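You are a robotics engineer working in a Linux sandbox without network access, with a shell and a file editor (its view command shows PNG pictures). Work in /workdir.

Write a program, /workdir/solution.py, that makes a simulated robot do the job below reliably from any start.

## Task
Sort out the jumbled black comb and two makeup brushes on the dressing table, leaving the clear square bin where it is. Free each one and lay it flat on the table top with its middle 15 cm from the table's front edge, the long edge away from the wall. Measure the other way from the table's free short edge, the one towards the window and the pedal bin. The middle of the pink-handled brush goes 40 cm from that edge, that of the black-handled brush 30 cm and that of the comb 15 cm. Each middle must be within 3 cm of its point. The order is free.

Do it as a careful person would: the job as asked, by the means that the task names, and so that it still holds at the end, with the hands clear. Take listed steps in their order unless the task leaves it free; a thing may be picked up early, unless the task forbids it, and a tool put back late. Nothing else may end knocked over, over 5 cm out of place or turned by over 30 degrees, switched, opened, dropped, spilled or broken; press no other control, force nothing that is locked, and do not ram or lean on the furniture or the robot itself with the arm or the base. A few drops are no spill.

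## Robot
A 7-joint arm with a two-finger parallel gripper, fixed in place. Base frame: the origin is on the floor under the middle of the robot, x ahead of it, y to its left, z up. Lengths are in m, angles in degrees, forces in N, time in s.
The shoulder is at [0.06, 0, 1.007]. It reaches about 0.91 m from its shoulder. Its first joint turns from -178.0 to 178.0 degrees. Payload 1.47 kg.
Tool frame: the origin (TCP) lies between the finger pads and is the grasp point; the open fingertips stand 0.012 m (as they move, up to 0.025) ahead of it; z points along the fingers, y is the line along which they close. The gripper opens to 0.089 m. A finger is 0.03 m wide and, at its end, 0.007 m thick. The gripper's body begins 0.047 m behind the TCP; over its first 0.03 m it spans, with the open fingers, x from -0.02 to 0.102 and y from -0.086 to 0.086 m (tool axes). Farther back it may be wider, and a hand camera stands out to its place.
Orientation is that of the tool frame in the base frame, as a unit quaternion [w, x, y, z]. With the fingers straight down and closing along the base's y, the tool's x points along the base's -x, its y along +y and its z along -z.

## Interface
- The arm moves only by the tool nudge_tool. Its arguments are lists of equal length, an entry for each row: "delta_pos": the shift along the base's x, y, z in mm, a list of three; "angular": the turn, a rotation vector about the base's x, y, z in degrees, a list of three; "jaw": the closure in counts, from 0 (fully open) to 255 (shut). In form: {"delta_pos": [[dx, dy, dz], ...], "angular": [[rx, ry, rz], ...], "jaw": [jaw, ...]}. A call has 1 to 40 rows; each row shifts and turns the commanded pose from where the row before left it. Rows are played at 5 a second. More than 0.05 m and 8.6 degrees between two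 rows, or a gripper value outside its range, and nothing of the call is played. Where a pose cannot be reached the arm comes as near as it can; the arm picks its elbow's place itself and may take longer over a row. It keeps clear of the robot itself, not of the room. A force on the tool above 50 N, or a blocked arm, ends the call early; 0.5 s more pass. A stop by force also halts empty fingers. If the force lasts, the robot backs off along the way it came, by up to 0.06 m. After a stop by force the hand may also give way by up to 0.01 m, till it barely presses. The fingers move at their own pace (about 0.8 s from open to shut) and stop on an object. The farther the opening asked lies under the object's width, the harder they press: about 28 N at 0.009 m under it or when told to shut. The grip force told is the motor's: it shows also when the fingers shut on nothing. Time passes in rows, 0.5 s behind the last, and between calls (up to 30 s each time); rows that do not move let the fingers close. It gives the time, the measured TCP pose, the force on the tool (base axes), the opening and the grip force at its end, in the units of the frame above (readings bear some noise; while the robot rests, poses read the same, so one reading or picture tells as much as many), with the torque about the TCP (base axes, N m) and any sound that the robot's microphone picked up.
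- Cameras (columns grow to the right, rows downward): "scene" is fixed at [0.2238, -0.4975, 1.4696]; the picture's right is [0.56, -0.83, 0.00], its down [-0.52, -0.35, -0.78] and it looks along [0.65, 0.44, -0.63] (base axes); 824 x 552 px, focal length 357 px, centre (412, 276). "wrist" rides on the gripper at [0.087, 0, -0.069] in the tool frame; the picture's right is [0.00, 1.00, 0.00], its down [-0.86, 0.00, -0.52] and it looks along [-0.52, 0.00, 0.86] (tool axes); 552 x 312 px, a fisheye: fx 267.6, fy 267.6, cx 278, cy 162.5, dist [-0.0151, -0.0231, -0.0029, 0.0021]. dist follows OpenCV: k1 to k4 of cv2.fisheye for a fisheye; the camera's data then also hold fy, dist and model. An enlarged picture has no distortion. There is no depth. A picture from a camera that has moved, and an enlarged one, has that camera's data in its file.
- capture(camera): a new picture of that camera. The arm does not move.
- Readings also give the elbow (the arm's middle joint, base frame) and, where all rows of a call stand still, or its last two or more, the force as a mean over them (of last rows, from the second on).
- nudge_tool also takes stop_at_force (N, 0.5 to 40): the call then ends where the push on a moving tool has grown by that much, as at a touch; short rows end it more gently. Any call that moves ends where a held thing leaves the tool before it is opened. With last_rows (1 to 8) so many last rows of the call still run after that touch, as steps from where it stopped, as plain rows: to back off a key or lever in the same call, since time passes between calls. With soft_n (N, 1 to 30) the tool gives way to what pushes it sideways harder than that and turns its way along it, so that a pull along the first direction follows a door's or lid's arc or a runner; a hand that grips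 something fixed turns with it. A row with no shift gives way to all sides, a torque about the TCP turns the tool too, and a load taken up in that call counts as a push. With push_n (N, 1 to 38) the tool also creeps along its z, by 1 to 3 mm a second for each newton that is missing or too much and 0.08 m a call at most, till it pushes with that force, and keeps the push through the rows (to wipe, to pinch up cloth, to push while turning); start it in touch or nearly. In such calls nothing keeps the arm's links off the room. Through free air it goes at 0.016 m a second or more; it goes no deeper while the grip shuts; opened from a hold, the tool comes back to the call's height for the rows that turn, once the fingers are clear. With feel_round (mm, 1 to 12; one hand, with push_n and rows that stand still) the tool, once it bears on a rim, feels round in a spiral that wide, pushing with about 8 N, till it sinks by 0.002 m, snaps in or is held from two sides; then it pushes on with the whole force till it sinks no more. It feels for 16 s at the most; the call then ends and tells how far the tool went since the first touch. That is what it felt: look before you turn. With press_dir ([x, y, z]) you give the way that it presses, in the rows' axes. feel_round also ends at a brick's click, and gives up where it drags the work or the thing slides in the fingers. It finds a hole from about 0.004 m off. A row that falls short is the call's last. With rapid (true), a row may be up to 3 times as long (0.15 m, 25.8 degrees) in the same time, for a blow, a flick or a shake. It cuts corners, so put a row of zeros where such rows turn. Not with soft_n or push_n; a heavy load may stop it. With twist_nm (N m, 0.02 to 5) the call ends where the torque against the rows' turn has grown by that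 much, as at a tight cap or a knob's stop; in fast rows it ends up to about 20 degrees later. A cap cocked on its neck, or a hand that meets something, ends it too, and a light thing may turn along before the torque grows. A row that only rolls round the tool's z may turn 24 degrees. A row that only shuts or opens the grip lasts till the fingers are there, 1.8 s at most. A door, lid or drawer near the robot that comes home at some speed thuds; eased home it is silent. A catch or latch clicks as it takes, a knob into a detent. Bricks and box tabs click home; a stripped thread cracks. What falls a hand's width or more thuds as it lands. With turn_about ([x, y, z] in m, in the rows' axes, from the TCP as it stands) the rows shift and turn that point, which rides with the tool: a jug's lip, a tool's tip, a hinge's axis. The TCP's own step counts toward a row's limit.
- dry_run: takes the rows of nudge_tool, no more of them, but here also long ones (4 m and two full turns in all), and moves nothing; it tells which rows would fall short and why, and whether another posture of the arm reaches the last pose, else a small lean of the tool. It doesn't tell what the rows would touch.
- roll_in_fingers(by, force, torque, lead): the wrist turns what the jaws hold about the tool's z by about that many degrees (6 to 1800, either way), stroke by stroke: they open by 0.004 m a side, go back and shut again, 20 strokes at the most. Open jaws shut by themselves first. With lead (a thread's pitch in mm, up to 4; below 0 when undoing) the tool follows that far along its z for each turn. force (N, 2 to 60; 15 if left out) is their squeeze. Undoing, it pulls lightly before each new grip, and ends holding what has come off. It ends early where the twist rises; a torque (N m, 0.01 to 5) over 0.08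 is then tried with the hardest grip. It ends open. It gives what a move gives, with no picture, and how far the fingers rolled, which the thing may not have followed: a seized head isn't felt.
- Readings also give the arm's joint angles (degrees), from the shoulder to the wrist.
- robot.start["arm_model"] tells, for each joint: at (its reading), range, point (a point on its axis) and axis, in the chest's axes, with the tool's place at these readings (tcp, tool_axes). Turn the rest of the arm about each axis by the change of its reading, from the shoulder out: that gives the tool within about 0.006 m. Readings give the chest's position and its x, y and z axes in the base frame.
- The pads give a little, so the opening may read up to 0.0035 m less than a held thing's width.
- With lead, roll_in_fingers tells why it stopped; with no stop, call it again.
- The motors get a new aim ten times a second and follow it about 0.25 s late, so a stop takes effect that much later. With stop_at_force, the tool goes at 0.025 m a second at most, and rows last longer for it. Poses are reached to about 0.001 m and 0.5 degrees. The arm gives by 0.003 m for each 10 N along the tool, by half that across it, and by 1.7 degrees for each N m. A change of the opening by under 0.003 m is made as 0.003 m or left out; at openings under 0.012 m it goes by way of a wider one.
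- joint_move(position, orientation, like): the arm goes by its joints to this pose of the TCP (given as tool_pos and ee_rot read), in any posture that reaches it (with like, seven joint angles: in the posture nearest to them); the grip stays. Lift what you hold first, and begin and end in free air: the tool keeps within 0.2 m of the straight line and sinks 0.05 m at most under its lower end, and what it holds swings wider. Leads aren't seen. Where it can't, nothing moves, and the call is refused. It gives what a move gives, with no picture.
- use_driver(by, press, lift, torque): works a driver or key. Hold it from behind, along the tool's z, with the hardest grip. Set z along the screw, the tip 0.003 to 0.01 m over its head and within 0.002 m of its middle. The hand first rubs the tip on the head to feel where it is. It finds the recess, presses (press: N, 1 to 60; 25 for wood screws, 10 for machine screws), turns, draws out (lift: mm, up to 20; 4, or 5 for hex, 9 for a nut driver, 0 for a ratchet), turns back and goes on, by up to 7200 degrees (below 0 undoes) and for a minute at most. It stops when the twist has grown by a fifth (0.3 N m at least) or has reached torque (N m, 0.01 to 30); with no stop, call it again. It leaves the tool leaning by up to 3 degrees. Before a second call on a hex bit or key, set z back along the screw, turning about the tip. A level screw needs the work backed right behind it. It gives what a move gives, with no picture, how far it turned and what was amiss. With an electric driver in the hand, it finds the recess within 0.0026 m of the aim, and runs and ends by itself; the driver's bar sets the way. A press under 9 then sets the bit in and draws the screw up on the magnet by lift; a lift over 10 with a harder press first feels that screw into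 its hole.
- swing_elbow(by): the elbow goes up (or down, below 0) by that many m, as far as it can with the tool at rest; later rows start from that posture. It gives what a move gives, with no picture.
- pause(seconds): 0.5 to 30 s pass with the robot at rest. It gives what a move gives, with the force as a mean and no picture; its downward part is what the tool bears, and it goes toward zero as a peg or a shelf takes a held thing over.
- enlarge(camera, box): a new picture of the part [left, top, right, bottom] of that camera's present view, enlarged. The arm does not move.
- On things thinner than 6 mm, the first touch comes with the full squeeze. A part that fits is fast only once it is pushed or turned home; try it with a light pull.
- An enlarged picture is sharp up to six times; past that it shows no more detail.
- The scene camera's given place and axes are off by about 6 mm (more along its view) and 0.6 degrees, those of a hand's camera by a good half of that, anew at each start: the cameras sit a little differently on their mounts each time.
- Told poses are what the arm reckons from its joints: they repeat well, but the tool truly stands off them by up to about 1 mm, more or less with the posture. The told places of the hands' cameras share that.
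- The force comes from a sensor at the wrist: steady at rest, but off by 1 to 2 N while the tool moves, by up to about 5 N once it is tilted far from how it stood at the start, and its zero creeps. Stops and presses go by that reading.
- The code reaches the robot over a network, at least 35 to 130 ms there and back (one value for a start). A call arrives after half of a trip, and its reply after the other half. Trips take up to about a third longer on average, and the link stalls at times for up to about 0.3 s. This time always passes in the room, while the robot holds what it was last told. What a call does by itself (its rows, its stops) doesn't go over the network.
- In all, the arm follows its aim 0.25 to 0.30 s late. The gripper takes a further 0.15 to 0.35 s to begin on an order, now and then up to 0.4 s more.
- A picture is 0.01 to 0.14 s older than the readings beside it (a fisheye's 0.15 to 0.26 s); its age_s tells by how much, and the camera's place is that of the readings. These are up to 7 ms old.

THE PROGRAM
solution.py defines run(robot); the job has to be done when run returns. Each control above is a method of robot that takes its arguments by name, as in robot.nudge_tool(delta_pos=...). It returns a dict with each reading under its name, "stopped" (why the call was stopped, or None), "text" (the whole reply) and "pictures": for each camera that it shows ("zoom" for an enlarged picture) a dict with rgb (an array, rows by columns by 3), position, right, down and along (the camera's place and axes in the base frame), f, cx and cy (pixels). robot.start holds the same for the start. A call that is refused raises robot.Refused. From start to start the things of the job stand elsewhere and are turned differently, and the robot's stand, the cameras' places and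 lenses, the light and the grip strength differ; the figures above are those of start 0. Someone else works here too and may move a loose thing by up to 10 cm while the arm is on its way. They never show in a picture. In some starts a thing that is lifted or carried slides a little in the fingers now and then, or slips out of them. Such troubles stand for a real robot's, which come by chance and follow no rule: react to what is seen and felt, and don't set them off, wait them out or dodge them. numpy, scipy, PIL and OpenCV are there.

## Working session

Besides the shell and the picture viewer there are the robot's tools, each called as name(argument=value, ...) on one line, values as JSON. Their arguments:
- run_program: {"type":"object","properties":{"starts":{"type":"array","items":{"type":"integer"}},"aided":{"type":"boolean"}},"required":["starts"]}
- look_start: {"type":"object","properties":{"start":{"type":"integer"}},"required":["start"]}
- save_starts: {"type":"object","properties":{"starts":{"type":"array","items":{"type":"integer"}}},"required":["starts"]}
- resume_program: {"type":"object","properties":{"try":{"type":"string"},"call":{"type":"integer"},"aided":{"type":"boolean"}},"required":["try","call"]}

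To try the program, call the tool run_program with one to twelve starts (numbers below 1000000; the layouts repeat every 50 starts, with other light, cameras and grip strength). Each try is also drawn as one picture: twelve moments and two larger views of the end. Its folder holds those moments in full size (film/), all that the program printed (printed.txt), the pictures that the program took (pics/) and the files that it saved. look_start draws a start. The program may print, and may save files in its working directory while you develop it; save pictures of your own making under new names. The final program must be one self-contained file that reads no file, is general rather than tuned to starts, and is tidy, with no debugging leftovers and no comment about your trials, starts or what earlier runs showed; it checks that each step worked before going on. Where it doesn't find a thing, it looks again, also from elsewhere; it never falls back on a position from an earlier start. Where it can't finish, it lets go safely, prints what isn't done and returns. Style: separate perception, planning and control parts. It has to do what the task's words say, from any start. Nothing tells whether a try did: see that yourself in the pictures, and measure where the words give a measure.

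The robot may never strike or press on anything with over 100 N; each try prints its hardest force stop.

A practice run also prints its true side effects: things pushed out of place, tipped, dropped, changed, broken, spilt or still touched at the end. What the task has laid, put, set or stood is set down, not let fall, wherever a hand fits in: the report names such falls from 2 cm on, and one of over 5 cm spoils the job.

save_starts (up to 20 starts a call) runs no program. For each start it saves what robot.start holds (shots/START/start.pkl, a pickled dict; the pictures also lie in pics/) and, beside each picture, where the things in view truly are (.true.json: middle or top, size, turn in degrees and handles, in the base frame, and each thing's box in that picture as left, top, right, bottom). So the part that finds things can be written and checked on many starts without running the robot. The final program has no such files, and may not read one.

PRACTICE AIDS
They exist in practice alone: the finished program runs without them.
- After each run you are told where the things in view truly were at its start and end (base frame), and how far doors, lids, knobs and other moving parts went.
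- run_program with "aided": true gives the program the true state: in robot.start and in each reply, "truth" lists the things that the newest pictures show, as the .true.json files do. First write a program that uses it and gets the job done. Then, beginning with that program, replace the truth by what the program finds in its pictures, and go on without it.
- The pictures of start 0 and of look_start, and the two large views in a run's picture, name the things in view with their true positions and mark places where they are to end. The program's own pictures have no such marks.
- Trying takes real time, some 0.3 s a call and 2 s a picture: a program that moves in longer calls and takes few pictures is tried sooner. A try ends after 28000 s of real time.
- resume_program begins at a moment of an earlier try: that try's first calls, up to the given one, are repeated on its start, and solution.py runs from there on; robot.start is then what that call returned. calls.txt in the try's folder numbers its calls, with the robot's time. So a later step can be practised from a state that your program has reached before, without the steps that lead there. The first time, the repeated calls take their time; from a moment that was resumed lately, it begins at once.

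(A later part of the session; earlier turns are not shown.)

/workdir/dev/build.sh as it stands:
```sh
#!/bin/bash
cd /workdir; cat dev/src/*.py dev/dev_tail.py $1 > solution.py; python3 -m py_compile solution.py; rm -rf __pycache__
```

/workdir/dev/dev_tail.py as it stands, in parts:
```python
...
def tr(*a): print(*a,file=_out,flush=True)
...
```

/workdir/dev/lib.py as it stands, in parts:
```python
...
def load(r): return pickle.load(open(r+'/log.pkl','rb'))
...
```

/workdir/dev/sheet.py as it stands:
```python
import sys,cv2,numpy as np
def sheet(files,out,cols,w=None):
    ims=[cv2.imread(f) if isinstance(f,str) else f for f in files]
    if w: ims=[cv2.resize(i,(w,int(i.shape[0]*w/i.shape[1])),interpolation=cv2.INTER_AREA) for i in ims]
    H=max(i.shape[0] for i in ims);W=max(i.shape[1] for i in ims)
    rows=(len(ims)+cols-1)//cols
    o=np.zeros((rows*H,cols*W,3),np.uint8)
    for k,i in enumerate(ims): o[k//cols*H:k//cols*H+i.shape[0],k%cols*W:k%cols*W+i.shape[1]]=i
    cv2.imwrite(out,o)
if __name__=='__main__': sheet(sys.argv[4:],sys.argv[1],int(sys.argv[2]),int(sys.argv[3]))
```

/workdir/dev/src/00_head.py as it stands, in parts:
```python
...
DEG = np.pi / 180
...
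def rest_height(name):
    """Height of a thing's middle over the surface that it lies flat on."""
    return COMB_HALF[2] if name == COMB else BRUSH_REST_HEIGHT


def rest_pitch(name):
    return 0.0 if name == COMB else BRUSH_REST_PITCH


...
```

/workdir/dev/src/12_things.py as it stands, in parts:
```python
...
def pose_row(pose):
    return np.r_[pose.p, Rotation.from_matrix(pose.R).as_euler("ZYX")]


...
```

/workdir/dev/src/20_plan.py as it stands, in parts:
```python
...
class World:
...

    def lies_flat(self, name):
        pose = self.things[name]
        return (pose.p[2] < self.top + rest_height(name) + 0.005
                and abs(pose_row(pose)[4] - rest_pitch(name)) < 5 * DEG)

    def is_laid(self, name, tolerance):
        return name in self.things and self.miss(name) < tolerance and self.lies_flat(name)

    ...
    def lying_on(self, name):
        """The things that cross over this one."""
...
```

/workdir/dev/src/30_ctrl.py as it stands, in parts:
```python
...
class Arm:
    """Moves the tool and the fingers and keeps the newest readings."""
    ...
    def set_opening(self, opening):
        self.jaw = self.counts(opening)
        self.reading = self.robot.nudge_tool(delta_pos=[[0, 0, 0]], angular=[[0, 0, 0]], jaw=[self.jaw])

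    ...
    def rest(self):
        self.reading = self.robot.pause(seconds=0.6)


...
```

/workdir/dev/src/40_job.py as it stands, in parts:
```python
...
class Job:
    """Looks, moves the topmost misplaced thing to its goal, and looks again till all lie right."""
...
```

View /workdir/dev/a.png

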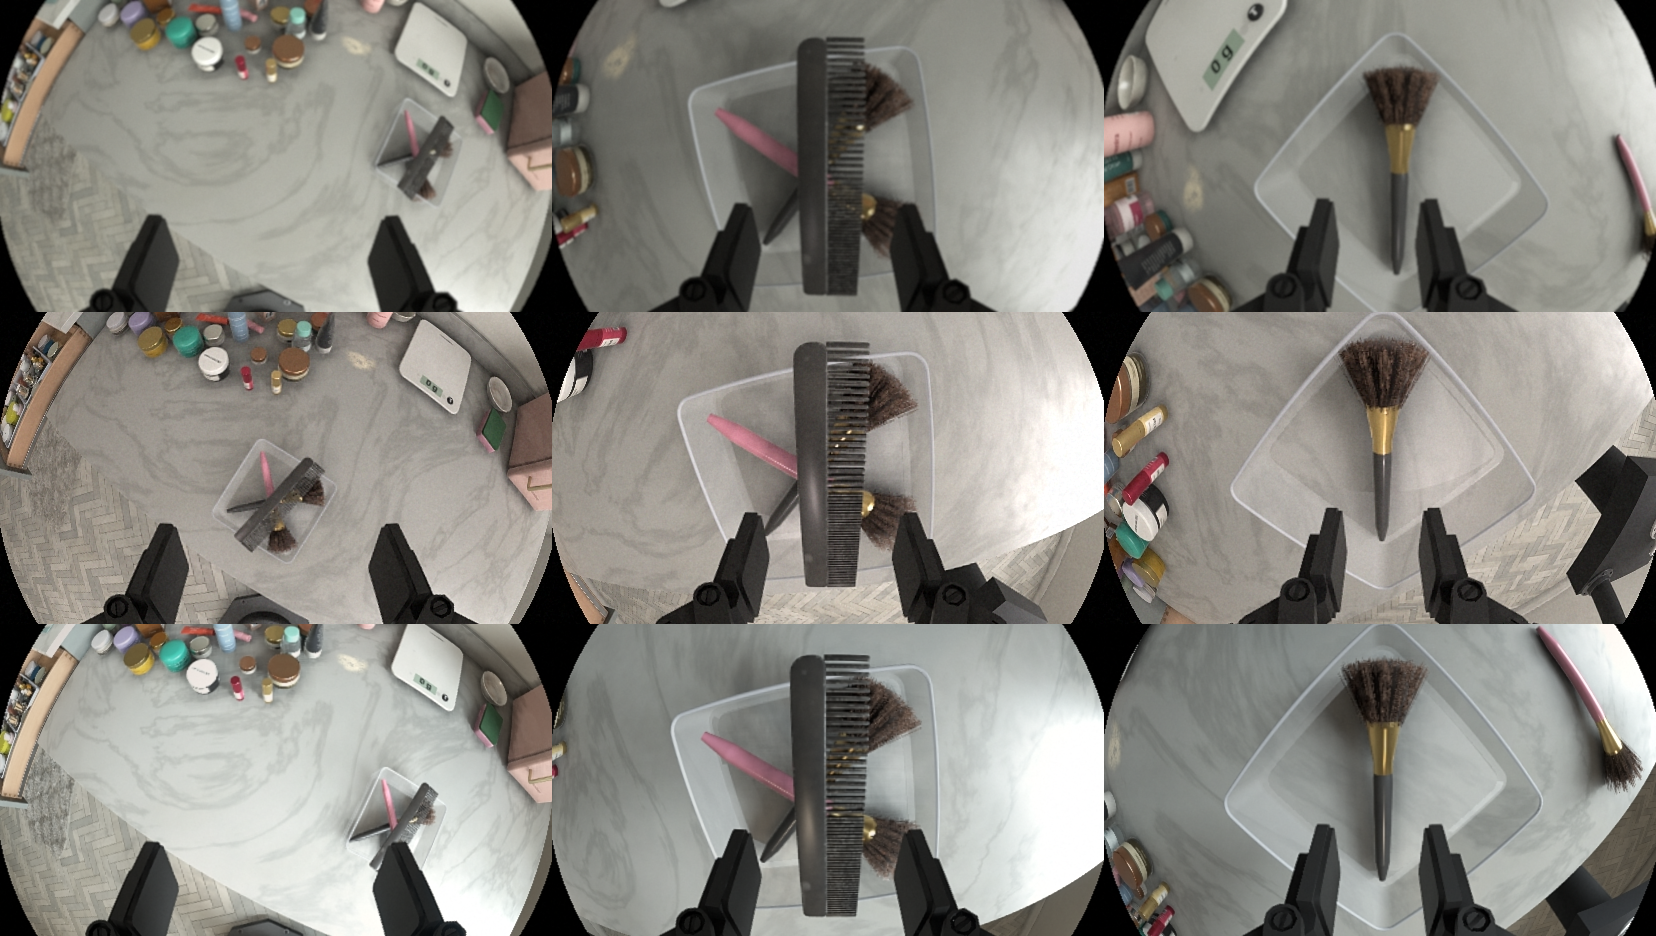

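```bash
cd /workdir && python3 - <<'E'
import re
p='dev/src/20_plan.py';s=open(p).read()
old=s[s.index('    def lies_flat(self, name):'):s.index('    def is_laid(')]
new='''    def lies_flat(self, name):
        """Whether the thing lies level on the table top itself, and on none of the others."""
        _, _, z, _, pitch, _ = pose_row(self.things[name])
        return (z < self.top + rest_height(name) + 0.009 and abs(pitch - rest_pitch(name)) < 6 * DEG
                and not any(name in self.lying_on(other) for other in self.things))

'''
s=s.replace(old,new);open(p,'w').write(s)
E
cat > dev/drop_tail.py <<'E'

# deliberate drops
_move=Arm.move;_rng=None;DROPPED={}
_co2=Job.carry_out
def co2(self,t,h,p):
    global _rng
    if _rng is None: _rng=np.random.default_rng(int(self.arm.robot.start['pictures']['wrist']['rgb'].sum())+SEED)
    self.arm.drop=None
    if t.name not in DROPPED and _rng.random()<PDROP:
        k=int(_rng.random()**1.5*len(p));self.arm.drop=(p,k)
    DROPPED[t.name]=1
    return _co2(self,t,h,p)
Job.carry_out=co2
def move2(self,*w,**k):
    d=getattr(self,'drop',None)
    if d and len(w)>1 and w[0] is d[0][1]:
        self.drop=None
        if d[1]: _move(self,*w[:d[1]],**k)
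        j=self.width;tr('DROP at',d[1],'of',len(w));print('DEVDROP',self.current.name,d[1],len(w))
        self.set_opening(j+0.012);self.rest();self.set_opening(max(j-0.012,0))
        return False
    return _move(self,*w,**k)
Arm.move=move2
SEED=0;PDROP=0.8
E
dev/build.sh dev/drop_tail.py
```

```text
(no output)
```

run_program(starts=[55,56,57,60,65,66,67,69])

```text
start 55: the program ran to its end; ended at 322 s after 194 calls; force stops 0; side effects: none; picture: runs/013_start55/film.png
truly, at the start (base frame, m): comb middle [0.441, 0.498, 0.816], turned 35.0 degrees; dressing table top [0.431, 0.7, 0.76], turned -45.0 degrees; makeup brush middle [0.428, 0.503, 0.792], turned -89.0 degrees; makeup brush middle [0.434, 0.505, 0.779], turned 0.0 degrees; square bin middle [0.434, 0.505, 0.787], turned -45.0 degrees
truly, at the end (base frame, m): 
truly, parts that move: kitchen scale tare button slides from 0 (shut) to 2 (open) mm: -0 at the start, -0 to -0 on the way, -0 at the end; beauty fridge door turns from 0 (shut) to 115 (open) degrees: 0 at the start, 0 to 0 on the way, 0 at the end
DEVDROP comb 4 24
The comb slipped out of the fingers; looking for it.
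DEVDROP pink-handled brush 9 13
The pink-handled brush slipped out of the fingers; looking for it.
DEVDROP black-handled brush 16 17
The black-handled brush slipped out of the fingers; looking for it.
The comb and both brushes lie at their places.

start 56: the program ran to its end; ended at 752 s after 535 calls; force stops 0; side effects: makeup brush doesn't lie flat; picture: runs/013_start56/film.png
truly, at the start (base frame, m): comb middle [0.511, 0.568, 0.816], turned 35.0 degrees; makeup brush middle [0.498, 0.573, 0.792], turned -89.0 degrees; makeup brush middle [0.504, 0.575, 0.779], turned 0.0 degrees; lip balm stick cap middle [0.283, 0.792, 0.816], turned -25.0 degrees; lip balm stick cap middle [0.233, 0.813, 0.816], turned -45.0 degrees; lip balm stick middle [0.283, 0.792, 0.792], turned -25.0 degrees; lip balm stick middle [0.233, 0.813, 0.792], turned -45.0 degrees
truly, at the end (base frame, m): comb middle [0.662, 0.164, 0.762], turned 42.0 degrees; dressing table top [0.431, 0.7, 0.76], turned -45.0 degrees; makeup brush middle [0.498, 0.573, 0.792], turned -89.0 degrees; makeup brush middle [0.504, 0.575, 0.779], turned 0.0 degrees; upper table drawer middle [0.665, 0.22, 0.521], slid to 0.0 (shut 0.0, open 0.46); beauty fridge door middle [0.869, 0.446, 0.902], turned to 0.0 degrees (shut 0.0, open 115.0)
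truly, parts that move: kitchen scale tare button slides from 0 (shut) to 2 (open) mm: -0 at the start, -0 to -0 on the way, -0 at the end; beauty fridge door turns from 0 (shut) to 115 (open) degrees: 0 at the start, 0 to 0 on the way, 0 at the end; cleanser bottle pump slides from 0 (shut) to 12 (open) mm: -0 at the start, -0 to -0 on the way, -0 at the end; upper table drawer slides from 0 (shut) to 460 (open) mm: 0 at the start, 0 to 0 on the way, 0 at the end; beauty fridge switch slides from 0 (shut) to 12 (open) mm: 12 at the start, 12 to 12 on the way, 12 at the end
DEVDROP comb 18 26
The comb slipped out of the fingers; looking for it.
The comb was not gripped; looking again.
The comb was not gripped; looking again.
The comb was not gripped; looking again.
The comb was not gripped; looking again.
The comb was not gripped; looking again.
The comb was not gripped; looking again.
The comb was not gripped; looking again.
The comb was not gripped; looking again.
The comb was not gripped; looking again.
The comb was not gripped; looking again.
The comb was not gripped; looking again.
The comb was not gripped; looking again.
The comb was not gripped; looking again.
The comb was not gripped; looking again.
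The comb was not gripped; looking again.
The comb was not gripped; looking again.
The comb slipped out of the fingers; looking for it.
The comb was not gripped; looking again.
The comb slipped out of the fingers; looking for it.
The comb was not gripped; looking again.
The comb was not gripped; looking again.
The comb was not gripped; looking again.
The comb was not gripped; looking again.
Not done: the comb is 3 cm from its place; the pink-handled brush is 26 cm from its place and does not lie flat on the table; the black-handled brush is 34 cm from its place.

start 57: the program ran to its end; ended at 285 s after 167 calls; force stops 0; side effects: makeup brush doesn't lie flat; picture: runs/013_start57/film.png
truly, at the start (base frame, m): comb middle [0.44, 0.497, 0.816], turned 35.0 degrees; dressing table top [0.466, 0.736, 0.76], turned -45.0 degrees; makeup brush middle [0.428, 0.502, 0.792], turned -89.0 degrees; makeup brush middle [0.433, 0.504, 0.779], turned 0.0 degrees
truly, at the end (base frame, m): comb middle [0.709, 0.168, 0.762], turned 44.0 degrees; dressing table top [0.466, 0.736, 0.76], turned -45.0 degrees; makeup brush middle [0.53, 0.351, 0.766], turned -135.0 degrees; makeup brush middle [0.606, 0.275, 0.775], turned 45.0 degrees; beauty fridge door middle [0.904, 0.482, 0.902], turned to 0.0 degrees (shut 0.0, open 115.0); square bin middle [0.435, 0.513, 0.787], turned -47.0 degrees
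truly, parts that move: kitchen scale tare button slides from 0 (shut) to 2 (open) mm: -0 at the start, -0 to -0 on the way, -0 at the end; beauty fridge door turns from 0 (shut) to 115 (open) degrees: 0 at the start, 0 to 0 on the way, 0 at the end
DEVDROP comb 1 24
The comb slipped out of the fingers; looking for it.
DEVDROP pink-handled brush 3 12
The pink-handled brush slipped out of the fingers; looking for it.
The comb and both brushes lie at their places.

start 60: the program ran to its end; ended at 325 s after 191 calls; force stops 0; side effects: makeup brush doesn't lie flat; picture: runs/013_start60/film.png
truly, at the start (base frame, m): comb middle [0.449, 0.577, 0.816], turned 35.0 degrees; dressing table top [0.431, 0.771, 0.76], turned -45.0 degrees; makeup brush middle [0.437, 0.582, 0.792], turned -89.0 degrees; makeup brush middle [0.443, 0.584, 0.779], turned 0.0 degrees
truly, at the end (base frame, m): comb middle [0.674, 0.203, 0.762], turned 45.0 degrees; dressing table top [0.431, 0.771, 0.76], turned -45.0 degrees; makeup brush middle [0.495, 0.386, 0.773], turned -132.0 degrees; makeup brush middle [0.569, 0.31, 0.766], turned -136.0 degrees; beauty fridge door middle [0.869, 0.517, 0.902], turned to 0.0 degrees (shut 0.0, open 115.0); square bin middle [0.442, 0.585, 0.787], turned -45.0 degrees; beauty fridge switch middle [0.947, 0.518, 1.041], slid to 0.012 (shut 0.0, open 0.012)
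truly, parts that move: kitchen scale tare button slides from 0 (shut) to 2 (open) mm: -0 at the start, -0 to -0 on the way, -0 at the end; beauty fridge door turns from 0 (shut) to 115 (open) degrees: 0 at the start, 0 to 0 on the way, 0 at the end; upper table drawer slides from 0 (shut) to 460 (open) mm: 0 at the start, 0 to 0 on the way, 0 at the end; beauty fridge switch slides from 0 (shut) to 12 (open) mm: 12 at the start, 12 to 12 on the way, 12 at the end
DEVDROP comb 0 25
The comb slipped out of the fingers; looking for it.
DEVDROP pink-handled brush 2 13
The pink-handled brush slipped out of the fingers; looking for it.
DEVDROP black-handled brush 3 18
The black-handled brush slipped out of the fingers; looking for it.
The comb and both brushes lie at their places.

start 65: the program ran to its end; ended at 282 s after 171 calls; force stops 0; side effects: none; picture: runs/013_start65/film.png
truly, at the start (base frame, m): comb middle [0.428, 0.485, 0.816], turned 35.0 degrees; dressing table top [0.502, 0.771, 0.76], turned -45.0 degrees; makeup brush middle [0.416, 0.49, 0.792], turned -89.0 degrees; makeup brush middle [0.421, 0.492, 0.779], turned 0.0 degrees; square bin middle [0.421, 0.492, 0.787], turned -45.0 degrees
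truly, at the end (base frame, m): comb middle [0.742, 0.208, 0.762], turned 45.0 degrees; dressing table top [0.502, 0.771, 0.76], turned -45.0 degrees; makeup brush middle [0.564, 0.385, 0.775], turned -133.0 degrees; makeup brush middle [0.636, 0.312, 0.776], turned 46.0 degrees; beauty fridge door middle [0.94, 0.517, 0.902], turned to 0.0 degrees (shut 0.0, open 115.0); square bin middle [0.421, 0.492, 0.787], turned -45.0 degrees
truly, parts that move: kitchen scale tare button slides from 0 (shut) to 2 (open) mm: -0 at the start, -0 to -0 on the way, -0 at the end; upper table drawer slides from 0 (shut) to 460 (open) mm: 0 at the start, 0 to 0 on the way, 0 at the end; beauty fridge door turns from 0 (shut) to 115 (open) degrees: 0 at the start, 0 to 0 on the way, 0 at the end
DEVDROP pink-handled brush 8 12
The pink-handled brush slipped out of the fingers; looking for it.
DEVDROP black-handled brush 12 16
The black-handled brush slipped out of the fingers; looking for it.
The comb and both brushes lie at their places.

start 66: the program ran to its end; ended at 336 s after 193 calls; force stops 0; side effects: none; picture: runs/013_start66/film.png
truly, at the start (base frame, m): comb middle [0.416, 0.544, 0.816], turned 35.0 degrees; dressing table top [0.431, 0.771, 0.76], turned -45.0 degrees; makeup brush middle [0.404, 0.549, 0.792], turned -89.0 degrees; makeup brush middle [0.409, 0.551, 0.779], turned 0.0 degrees
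truly, at the end (base frame, m): comb middle [0.674, 0.203, 0.762], turned 45.0 degrees; dressing table top [0.431, 0.771, 0.76], turned -45.0 degrees; makeup brush middle [0.499, 0.379, 0.77], turned -139.0 degrees; makeup brush middle [0.57, 0.305, 0.77], turned 49.0 degrees; beauty fridge door middle [0.869, 0.517, 0.902], turned to 0.0 degrees (shut 0.0, open 115.0); square bin middle [0.41, 0.56, 0.787], turned -45.0 degrees; beauty fridge switch middle [0.947, 0.518, 1.041], slid to 0.012 (shut 0.0, open 0.012)
truly, parts that move: kitchen scale tare button slides from 0 (shut) to 2 (open) mm: -0 at the start, -0 to -0 on the way, -0 at the end; upper table drawer slides from 0 (shut) to 460 (open) mm: 0 at the start, 0 to 0 on the way, 0 at the end; beauty fridge door turns from 0 (shut) to 115 (open) degrees: 0 at the start, 0 to 0 on the way, 0 at the end; beauty fridge switch slides from 0 (shut) to 12 (open) mm: 12 at the start, 12 to 12 on the way, 12 at the end
DEVDROP pink-handled brush 1 12
The pink-handled brush slipped out of the fingers; looking for it.
DEVDROP black-handled brush 9 17
The black-handled brush slipped out of the fingers; looking for it.
The comb and both brushes lie at their places.

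start 67: the program ran to its end; ended at 360 s after 223 calls; force stops 0; side effects: none; picture: runs/013_start67/film.png
truly, at the start (base frame, m): comb middle [0.849, 0.04, 0.816], turned -10.0 degrees; dressing table top [0.9, 0.19, 0.76], turned -90.0 degrees; makeup brush middle [0.844, 0.052, 0.792], turned -134.0 degrees; makeup brush middle [0.849, 0.05, 0.779], turned -45.0 degrees
truly, at the end (base frame, m): comb middle [0.673, -0.372, 0.762], turned 1.0 degrees; dressing table top [0.9, 0.19, 0.76], turned -90.0 degrees; makeup brush middle [0.674, -0.135, 0.77], turned 176.0 degrees; makeup brush middle [0.672, -0.231, 0.774], turned 3.0 degrees; beauty fridge door middle [1.03, -0.299, 0.902], turned to 0.0 degrees (shut 0.0, open 115.0); square bin middle [0.849, 0.05, 0.787], turned -90.0 degrees
truly, parts that move: kitchen scale tare button slides from 0 (shut) to 2 (open) mm: -0 at the start, -0 to -0 on the way, -0 at the end; beauty fridge door turns from 0 (shut) to 115 (open) degrees: 0 at the start, 0 to 0 on the way, 0 at the end; upper table drawer slides from 0 (shut) to 460 (open) mm: 0 at the start, 0 to 0 on the way, 0 at the end
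DEVDROP comb 24 26
The comb slipped out of the fingers; looking for it.
The comb slipped out of the fingers; looking for it.
The comb slipped out of the fingers; looking for it.
DEVDROP pink-handled brush 1 15
The pink-handled brush slipped out of the fingers; looking for it.
DEVDROP black-handled brush 4 19
The black-handled brush slipped out of the fingers; looking for it.
The comb and both brushes lie at their places.

start 69: the program ran to its end; ended at 338 s after 193 calls; force stops 0; side effects: none; picture: runs/013_start69/film.png
truly, at the start (base frame, m): comb middle [0.505, 0.491, 0.816], turned 35.0 degrees; dressing table top [0.502, 0.7, 0.76], turned -45.0 degrees; makeup brush middle [0.492, 0.496, 0.792], turned -89.0 degrees; makeup brush middle [0.498, 0.498, 0.779], turned 0.0 degrees; square bin middle [0.498, 0.498, 0.787], turned -45.0 degrees
truly, at the end (base frame, m): comb middle [0.742, 0.137, 0.762], turned 45.0 degrees; dressing table top [0.502, 0.7, 0.76], turned -45.0 degrees; makeup brush middle [0.563, 0.317, 0.773], turned -132.0 degrees; makeup brush middle [0.635, 0.243, 0.776], turned 44.0 degrees; beauty fridge door middle [0.94, 0.446, 0.902], turned to 0.0 degrees (shut 0.0, open 115.0); square bin middle [0.498, 0.488, 0.787], turned -44.0 degrees
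truly, parts that move: kitchen scale tare button slides from 0 (shut) to 2 (open) mm: -0 at the start, -0 to -0 on the way, -0 at the end; beauty fridge door turns from 0 (shut) to 115 (open) degrees: 0 at the start, 0 to 0 on the way, 0 at the end
DEVDROP comb 0 24
The comb slipped out of the fingers; looking for it.
DEVDROP pink-handled brush 7 12
The pink-handled brush slipped out of the fingers; looking for it.
DEVDROP black-handled brush 8 17
The black-handled brush slipped out of the fingers; looking for it.
The comb and both brushes lie at their places.
```

```bash
cd /workdir && sed -n 22,110p runs/013_start56/trace.txt | cut -c1-200; tail -1 runs/013_start56/trace.txt; tail -9 runs/013_start57/trace.txt; tail -9 runs/013_start60/trace.txt
python3 - <<'E'
import sys,cv2,glob
sys.path.insert(0,'/workdir/dev')
from sheet import sheet
import pickle
ims=[]
for s in (57,60,65):
    L=pickle.load(open(f'/workdir/runs/013_start{s}/log.pkl','rb'))
    for i in (-3,-2): ims.append(L[i]['pic']['rgb'][...,::-1].copy()); print(ims[-1].shape)
sheet(ims,'/workdir/dev/a.png',3,620)
E
```

```text
TRANSFER comb cost 0.2 0.4 held [0.0, 0.0, 0.013] [-0.985, 0.0, -0.174] open 0.062 False spare 0.039 0.132 clear 0.0108 rel z 0.7821 lean 10.457
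jaw 0.0620 0.0619 0.2 [0.2, 0.2, -0.2] 
move {} t 58.0 True z 0.8815 off [0.1 0.5 0.7] w 0.0619 0.1 [-0.2, 0.5, -0.3]  
view 12 t 59.2 [54.5, 50.3, -3.4, 59.5, -1.3, 60.6, 18.4]
    shows comb 0.830 0.000 0.001 0.032
move {'step': 0.004, 'stop_at_force': 5} t 61.7 True z 0.8474 off [ 0.3  0.2 -1.2] w 0.0619 0.0 [0.0, 0.0, -0.2]  
move {'step': 0.002, 'stop_at_force': 4} t 64.3 True z 0.8288 off [0.2 0.1 0.2] w 0.0619 0.0 [0.2, 0.3, -0.3]  
jaw 0.0280 0.0396 28.1 [0.2, 0.4, 0.0] 
move {'step': 0.005, 'stop_at_force': 12} t 67.7 True z 0.8571 off [0.1 0.1 0.7] w 0.0396 27.6 [0.3, 0.0, -0.6]  
move {} t 71.9 True z 0.8017 off [ 0.   1.2 -0.5] w 0.0401 28.5 [0.2, 0.1, -0.7]  
DROP at 18 of 26
jaw 0.0521 0.0521 0.1 [0.2, 0.1, -0.3] 
jaw 0.0281 0.0281 0.1 [0.3, 0.0, -0.3] 
jaw 0.0620 0.0619 0.0 [0.2, 0.0, -0.5] 
move {'step': 0.015} t 78.6 True z 0.8723 off [ 0.2 -1.   0.1] w 0.0619 0.1 [0.2, 0.2, -0.3]  
jaw 0.0888 0.0888 0.0 [0.3, 0.1, -0.4] 
view 13 t 83.0 [32.0, 5.0, -10.8, 125.6, 8.2, 19.6, 34.1]
view 14 t 86.3 [31.1, 5.0, -1.5, 125.5, -6.1, 19.7, -35.4]
view 15 t 89.0 [25.6, 18.0, -0.2, 100.0, 0.2, 44.0, -0.2]
    comb [0.626 0.268 0.7608 y42 p0 r-1] [0.96, 0.92, 0.96]
    pink-handled brush None [0.0, 0.0, 0.0]
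    black-handled brush None [0.0, 0.0, 0.0]
    bin [0.503, 0.198, 1.338] 0.033
TRANSFER comb cost 5.0 5.1 held [-0.0, 0.0, 0.019] [1.0, 0.0, -0.0] open 0.062 True spare 0.098 0.095 clear 0.1569 rel z 0.7799 lean 1.152
jaw 0.0620 0.0619 0.1 [0.3, 0.2, -0.5] 
move {} t 94.1 True z 0.8711 off [-0.1 -0.7  0.7] w 0.0619 0.1 [0.2, 0.2, -0.5]  
view 16 t 95.2 [24.1, 35.3, 2.1, 83.6, -2.9, 61.1, -14.8]
    shows comb 0.964 0.001 0.001 0.000
move {'step': 0.004, 'stop_at_force': 5} t 99.5 True z 0.7978 off [-0.  -0.5 -1.8] w 0.0619 0.0 [0.2, -0.1, -0.5]  
move {'step': 0.002, 'stop_at_force': 4} t 101.7 True z 0.784 off [-0.  -0.1  0.4] w 0.0619 0.0 [0.3, 0.1, -0.4]  
move {'step': 0.001, 'stop_at_force': 3} t 103.2 False z 0.7819 off [ 0.5  0.8 11.5] w 0.0619 0.0 [0.4, 0.1, 0.3] stopped in row 5: the force on the tool changed by as much a 
move {'step': 0.002} t 104.2 True z 0.7846 off [-0.2 -0.3 -0.6] w 0.0619 0.0 [0.7, 0.3, -0.3]  
jaw 0.0620 0.0619 0.1 [0.7, 0.2, -0.5] 
move {'step': 0.01} t 107.4 True z 0.8713 off [-0.7  0.1  0.9] w 0.0619 0.1 [0.4, 0.4, -0.8]  
jaw 0.0888 0.0888 0.1 [0.4, 0.0, -0.5] 
view 17 t 111.6 [26.2, 5.1, -5.1, 125.5, 7.9, 19.7, 34.2]
view 18 t 114.9 [25.8, 5.0, 3.8, 125.6, -7.7, 19.3, -34.1]
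view 19 t 117.6 [26.1, 18.1, -0.9, 99.8, 0.2, 44.1, -0.1]
    comb [0.625 0.268 0.7610 y-138 p-0 r1] [0.96, 0.93, 0.96]
    pink-handled brush None [0.0, 0.0, 0.0]
    black-handled brush None [0.0, 0.0, 0.0]
    bin [0.527, 0.155, 0.229] 0.033
TRANSFER comb cost 5.2 5.3 held [0.01, 0.0, 0.021] [-0.996, 0.0, -0.087] open 0.062 True spare 0.131 0.122 clear 0.1602 rel z 0.7811 lean 4.927
jaw 0.0620 0.0619 0.1 [0.4, 0.2, -0.8] 
move {} t 122.3 True z 0.8715 off [-0.3 -0.1  0. ] w 0.0619 0.0 [0.3, 0.2, -0.9]  
view 20 t 123.4 [23.1, 29.3, 2.2, 94.4, -0.8, 51.4, -16.7]
    shows comb 0.961 0.001 0.001 -0.004
move {'step': 0.004, 'stop_at_force': 5} t 127.7 True z 0.8006 off [-0.2  0.1 -0.5] w 0.0619 0.0 [0.4, 0.4, -0.4]  
move {'step': 0.002, 'stop_at_force': 4} t 129.9 True z 0.7859 off [-0.5 -0.2  0.8] w 0.0619 0.1 [0.6, -0.1, -0.7]  
move {'step': 0.001, 'stop_at_force': 3} t 131.9 False z 0.783 off [ 0.4  0.  11.2] w 0.0619 0.5 [0.4, 0.3, 0.1] stopped in row 7: the force on the tool changed by as much a 
move {'step': 0.002} t 132.9 True z 0.7864 off [-0.2 -0.2  0.1] w 0.0619 0.1 [0.6, 0.1, -0.6]  
jaw 0.0620 0.0619 0.1 [0.7, 0.1, -0.5] 
move {'step': 0.01} t 136.3 True z 0.8719 off [-0.1  0.4  0.4] w 0.0619 0.0 [0.6, 0.1, -0.5]  
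jaw 0.0888 0.0888 0.1 [0.5, 0.2, -0.5] 
view 21 t 140.7 [26.8, 5.1, -5.7, 125.5, 6.9, 19.7, 35.0]
view 22 t 144.0 [25.9, 5.1, 3.5, 125.4, -6.9, 19.6, -34.9]
view 23 t 146.7 [26.3, 18.0, -1.1, 100.0, 0.6, 44.0, -0.4]
    comb [0.625 0.268 0.7604 y-138 p-0 r1] [0.96, 0.92, 0.97]
    pink-handled brush None [0.0, 0.0, 0.0]
    black-handled brush None [0.0, 0.0, 0.0]
    bin [0.524, 0.175, 0.084] 0.026
TRANSFER comb cost 5.5 5.6 held [-0.02, -0.0, 0.018] [-0.996, 0.0, -0.087] open 0.062 True spare 0.102 0.097 clear 0.1549 rel z 0.7811 lean 4.882
jaw 0.0620 0.0619 0.0 [0.5, 0.3, -0.6] 
move {} t 151.4 True z 0.8719 off [ 0.1 -0.3  0.5] w 0.0619 0.0 [0.4, 0.1, -0.6]  
view 24 t 152.5 [24.0, 35.1, 2.1, 85.2, -0.8, 54.8, -16.0]
    shows comb 0.962 0.001 0.001 -0.002
move {'step': 0.004, 'stop_at_force': 5} t 156.8 True z 0.8008 off [ 0.6 -0.4  0.4] w 0.0619 0.1 [0.6, 0.0, -0.5]  
move {'step': 0.002, 'stop_at_force': 4} t 159.2 True z 0.7849 off [ 0.  -0.1  0.5] w 0.0619 0.0 [0.5, 0.1, -0.8]  
move {'step': 0.001, 'stop_at_force': 3} t 160.8 False z 0.7824 off [-0.1 -0.3 11.3] w 0.0619 0.3 [0.4, 0.2, -0.3] stopped in row 5: the force on the tool changed by as much a 
move {'step': 0.002} t 161.8 True z 0.7858 off [-0.3 -0.1  0.1] w 0.0619 0.0 [0.4, 0.3, -0.5]  
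jaw 0.0620 0.0619 0.1 [0.4, 0.1, -0.6] 
move {'step': 0.01} t 165.1 True z 0.8718 off [-0.5  0.3  0.4] w 0.0619 0.1 [0.4, 0.2, -0.8]  
jaw 0.0888 0.0888 0.0 [0.5, 0.3, -0.7] 
view 25 t 169.4 [27.3, 5.1, -6.3, 125.4, 7.6, 19.8, 34.6]
view 26 t 172.7 [26.7, 5.0, 2.9, 125.6, -7.0, 19.6, -34.9]
view 27 t 175.4 [26.8, 18.0, -1.7, 99.9, 0.8, 44.0, -0.7]
    comb [0.625 0.267 0.7609 y42 p0 r-1] [0.96, 0.92, 0.96]
    pink-handled brush None [0.0, 0.0, 0.0]
    black-handled brush None [0.0, 0.0, 0.0]
    bin [0.588, 0.318, 0.717] 0.028
TRANSFER comb cost 6.0 6.1 held [0.03, 0.0, 0.019] [1.0, 0.0, 0.0] open 0.062 True spare 0.128 0.120 clear 0.1653 rel z 0.7799 lean 1.003
jaw 0.0620 0.0619 0.0 [0.4, 0.2, -0.6] 
move {} t 180.1 True z 0.8698 off [-0.6 -0.4 -0.5] w 0.0619 0.0 [0.3, -0.1, -0.7]  
view 28 t 181.4 [24.2, 29.3, 0.8, 93.3, -1.4, 57.2, -16.1]
    shows comb 0.888 0.002 0.001 0.002
move {'step': 0.004, 'stop_at_force': 5} t 185.7 True z 0.8 off [-0.4 -0.1  0.2] w 0.0619 0.1 [0.4, 0.3, -0.6]  
move {'step': 0.002, 'stop_at_force': 4} t 188.1 True z 0.7839 off [-0.6 -0.2  0.1] w 0.0619 0.0 [0.4, 0.2, -0.7]  
move {'step': 0.001, 'stop_at_force': 3} t 189.4 False z 0.7816 off [ 0.1  0.  11.1] w 0.0619 0.2 [0.4, 0.2, -0.4] stopped in row 4: the force on the tool changed by as much a 
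move {'step': 0.002} t 190.4 True z 0.785 off [0.  0.  0.1] w 0.0619 0.1 [0.6, 0.2, -0.7]  
TABLE [0.675 -0.079 0.7560 y45 p0 r0] mount [-0.004, 0.0, 0.001]
    shows black-handled brush 0.788 0.001 0.001 -0.026
view 32 t 278.4 [20.6, -1.4, -1.6, 124.5, 7.0, 27.4, 33.0]
view 33 t 281.8 [27.3, -1.4, 4.9, 124.7, -7.0, 27.1, -32.8]
view 34 t 284.5 [24.9, 16.1, 0.8, 94.4, -0.3, 51.5, 0.2]
    pink-handled brush [0.532 0.350 0.7713 y-136 p-3 r0] [0.99, 0.94, 0.78]
    comb [0.708 0.170 0.7605 y-136 p-0 r0] [0.93, 0.71, 0.88]
    black-handled brush [0.604 0.279 0.7677 y42 p-6 r0] [0.69, 0.83, 0.71]
    bin [0.546, 0.412, 0.731] 0.042
TABLE [0.708 -0.041 0.7570 y45 p0 r0] mount [0.004, -0.003, -0.001]
    shows black-handled brush 0.701 0.006 0.004 0.058
view 36 t 318.7 [21.2, -4.0, 1.8, 127.8, 8.1, 26.6, 31.9]
view 37 t 322.2 [29.7, -3.9, 7.0, 127.6, -6.6, 26.8, -33.1]
view 38 t 325.0 [26.8, 13.3, 3.4, 98.3, -0.8, 50.5, 0.4]
    comb [0.675 0.203 0.7616 y45 p0 r-2] [0.95, 0.79, 0.94]
    pink-handled brush [0.499 0.382 0.7687 y-136 p-4 r0] [0.97, 0.99, 0.94]
    black-handled brush [0.570 0.310 0.7698 y-136 p-4 r0] [0.89, 0.76, 0.76]
    bin [0.546, 0.241, 0.804] 0.030
TABLE [0.673 -0.008 0.7560 y45 p0 r0] mount [-0.001, -0.002, -0.006]
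(552, 552, 3)
(552, 552, 3)
(552, 552, 3)
(552, 552, 3)
(552, 552, 3)
(552, 552, 3)
```

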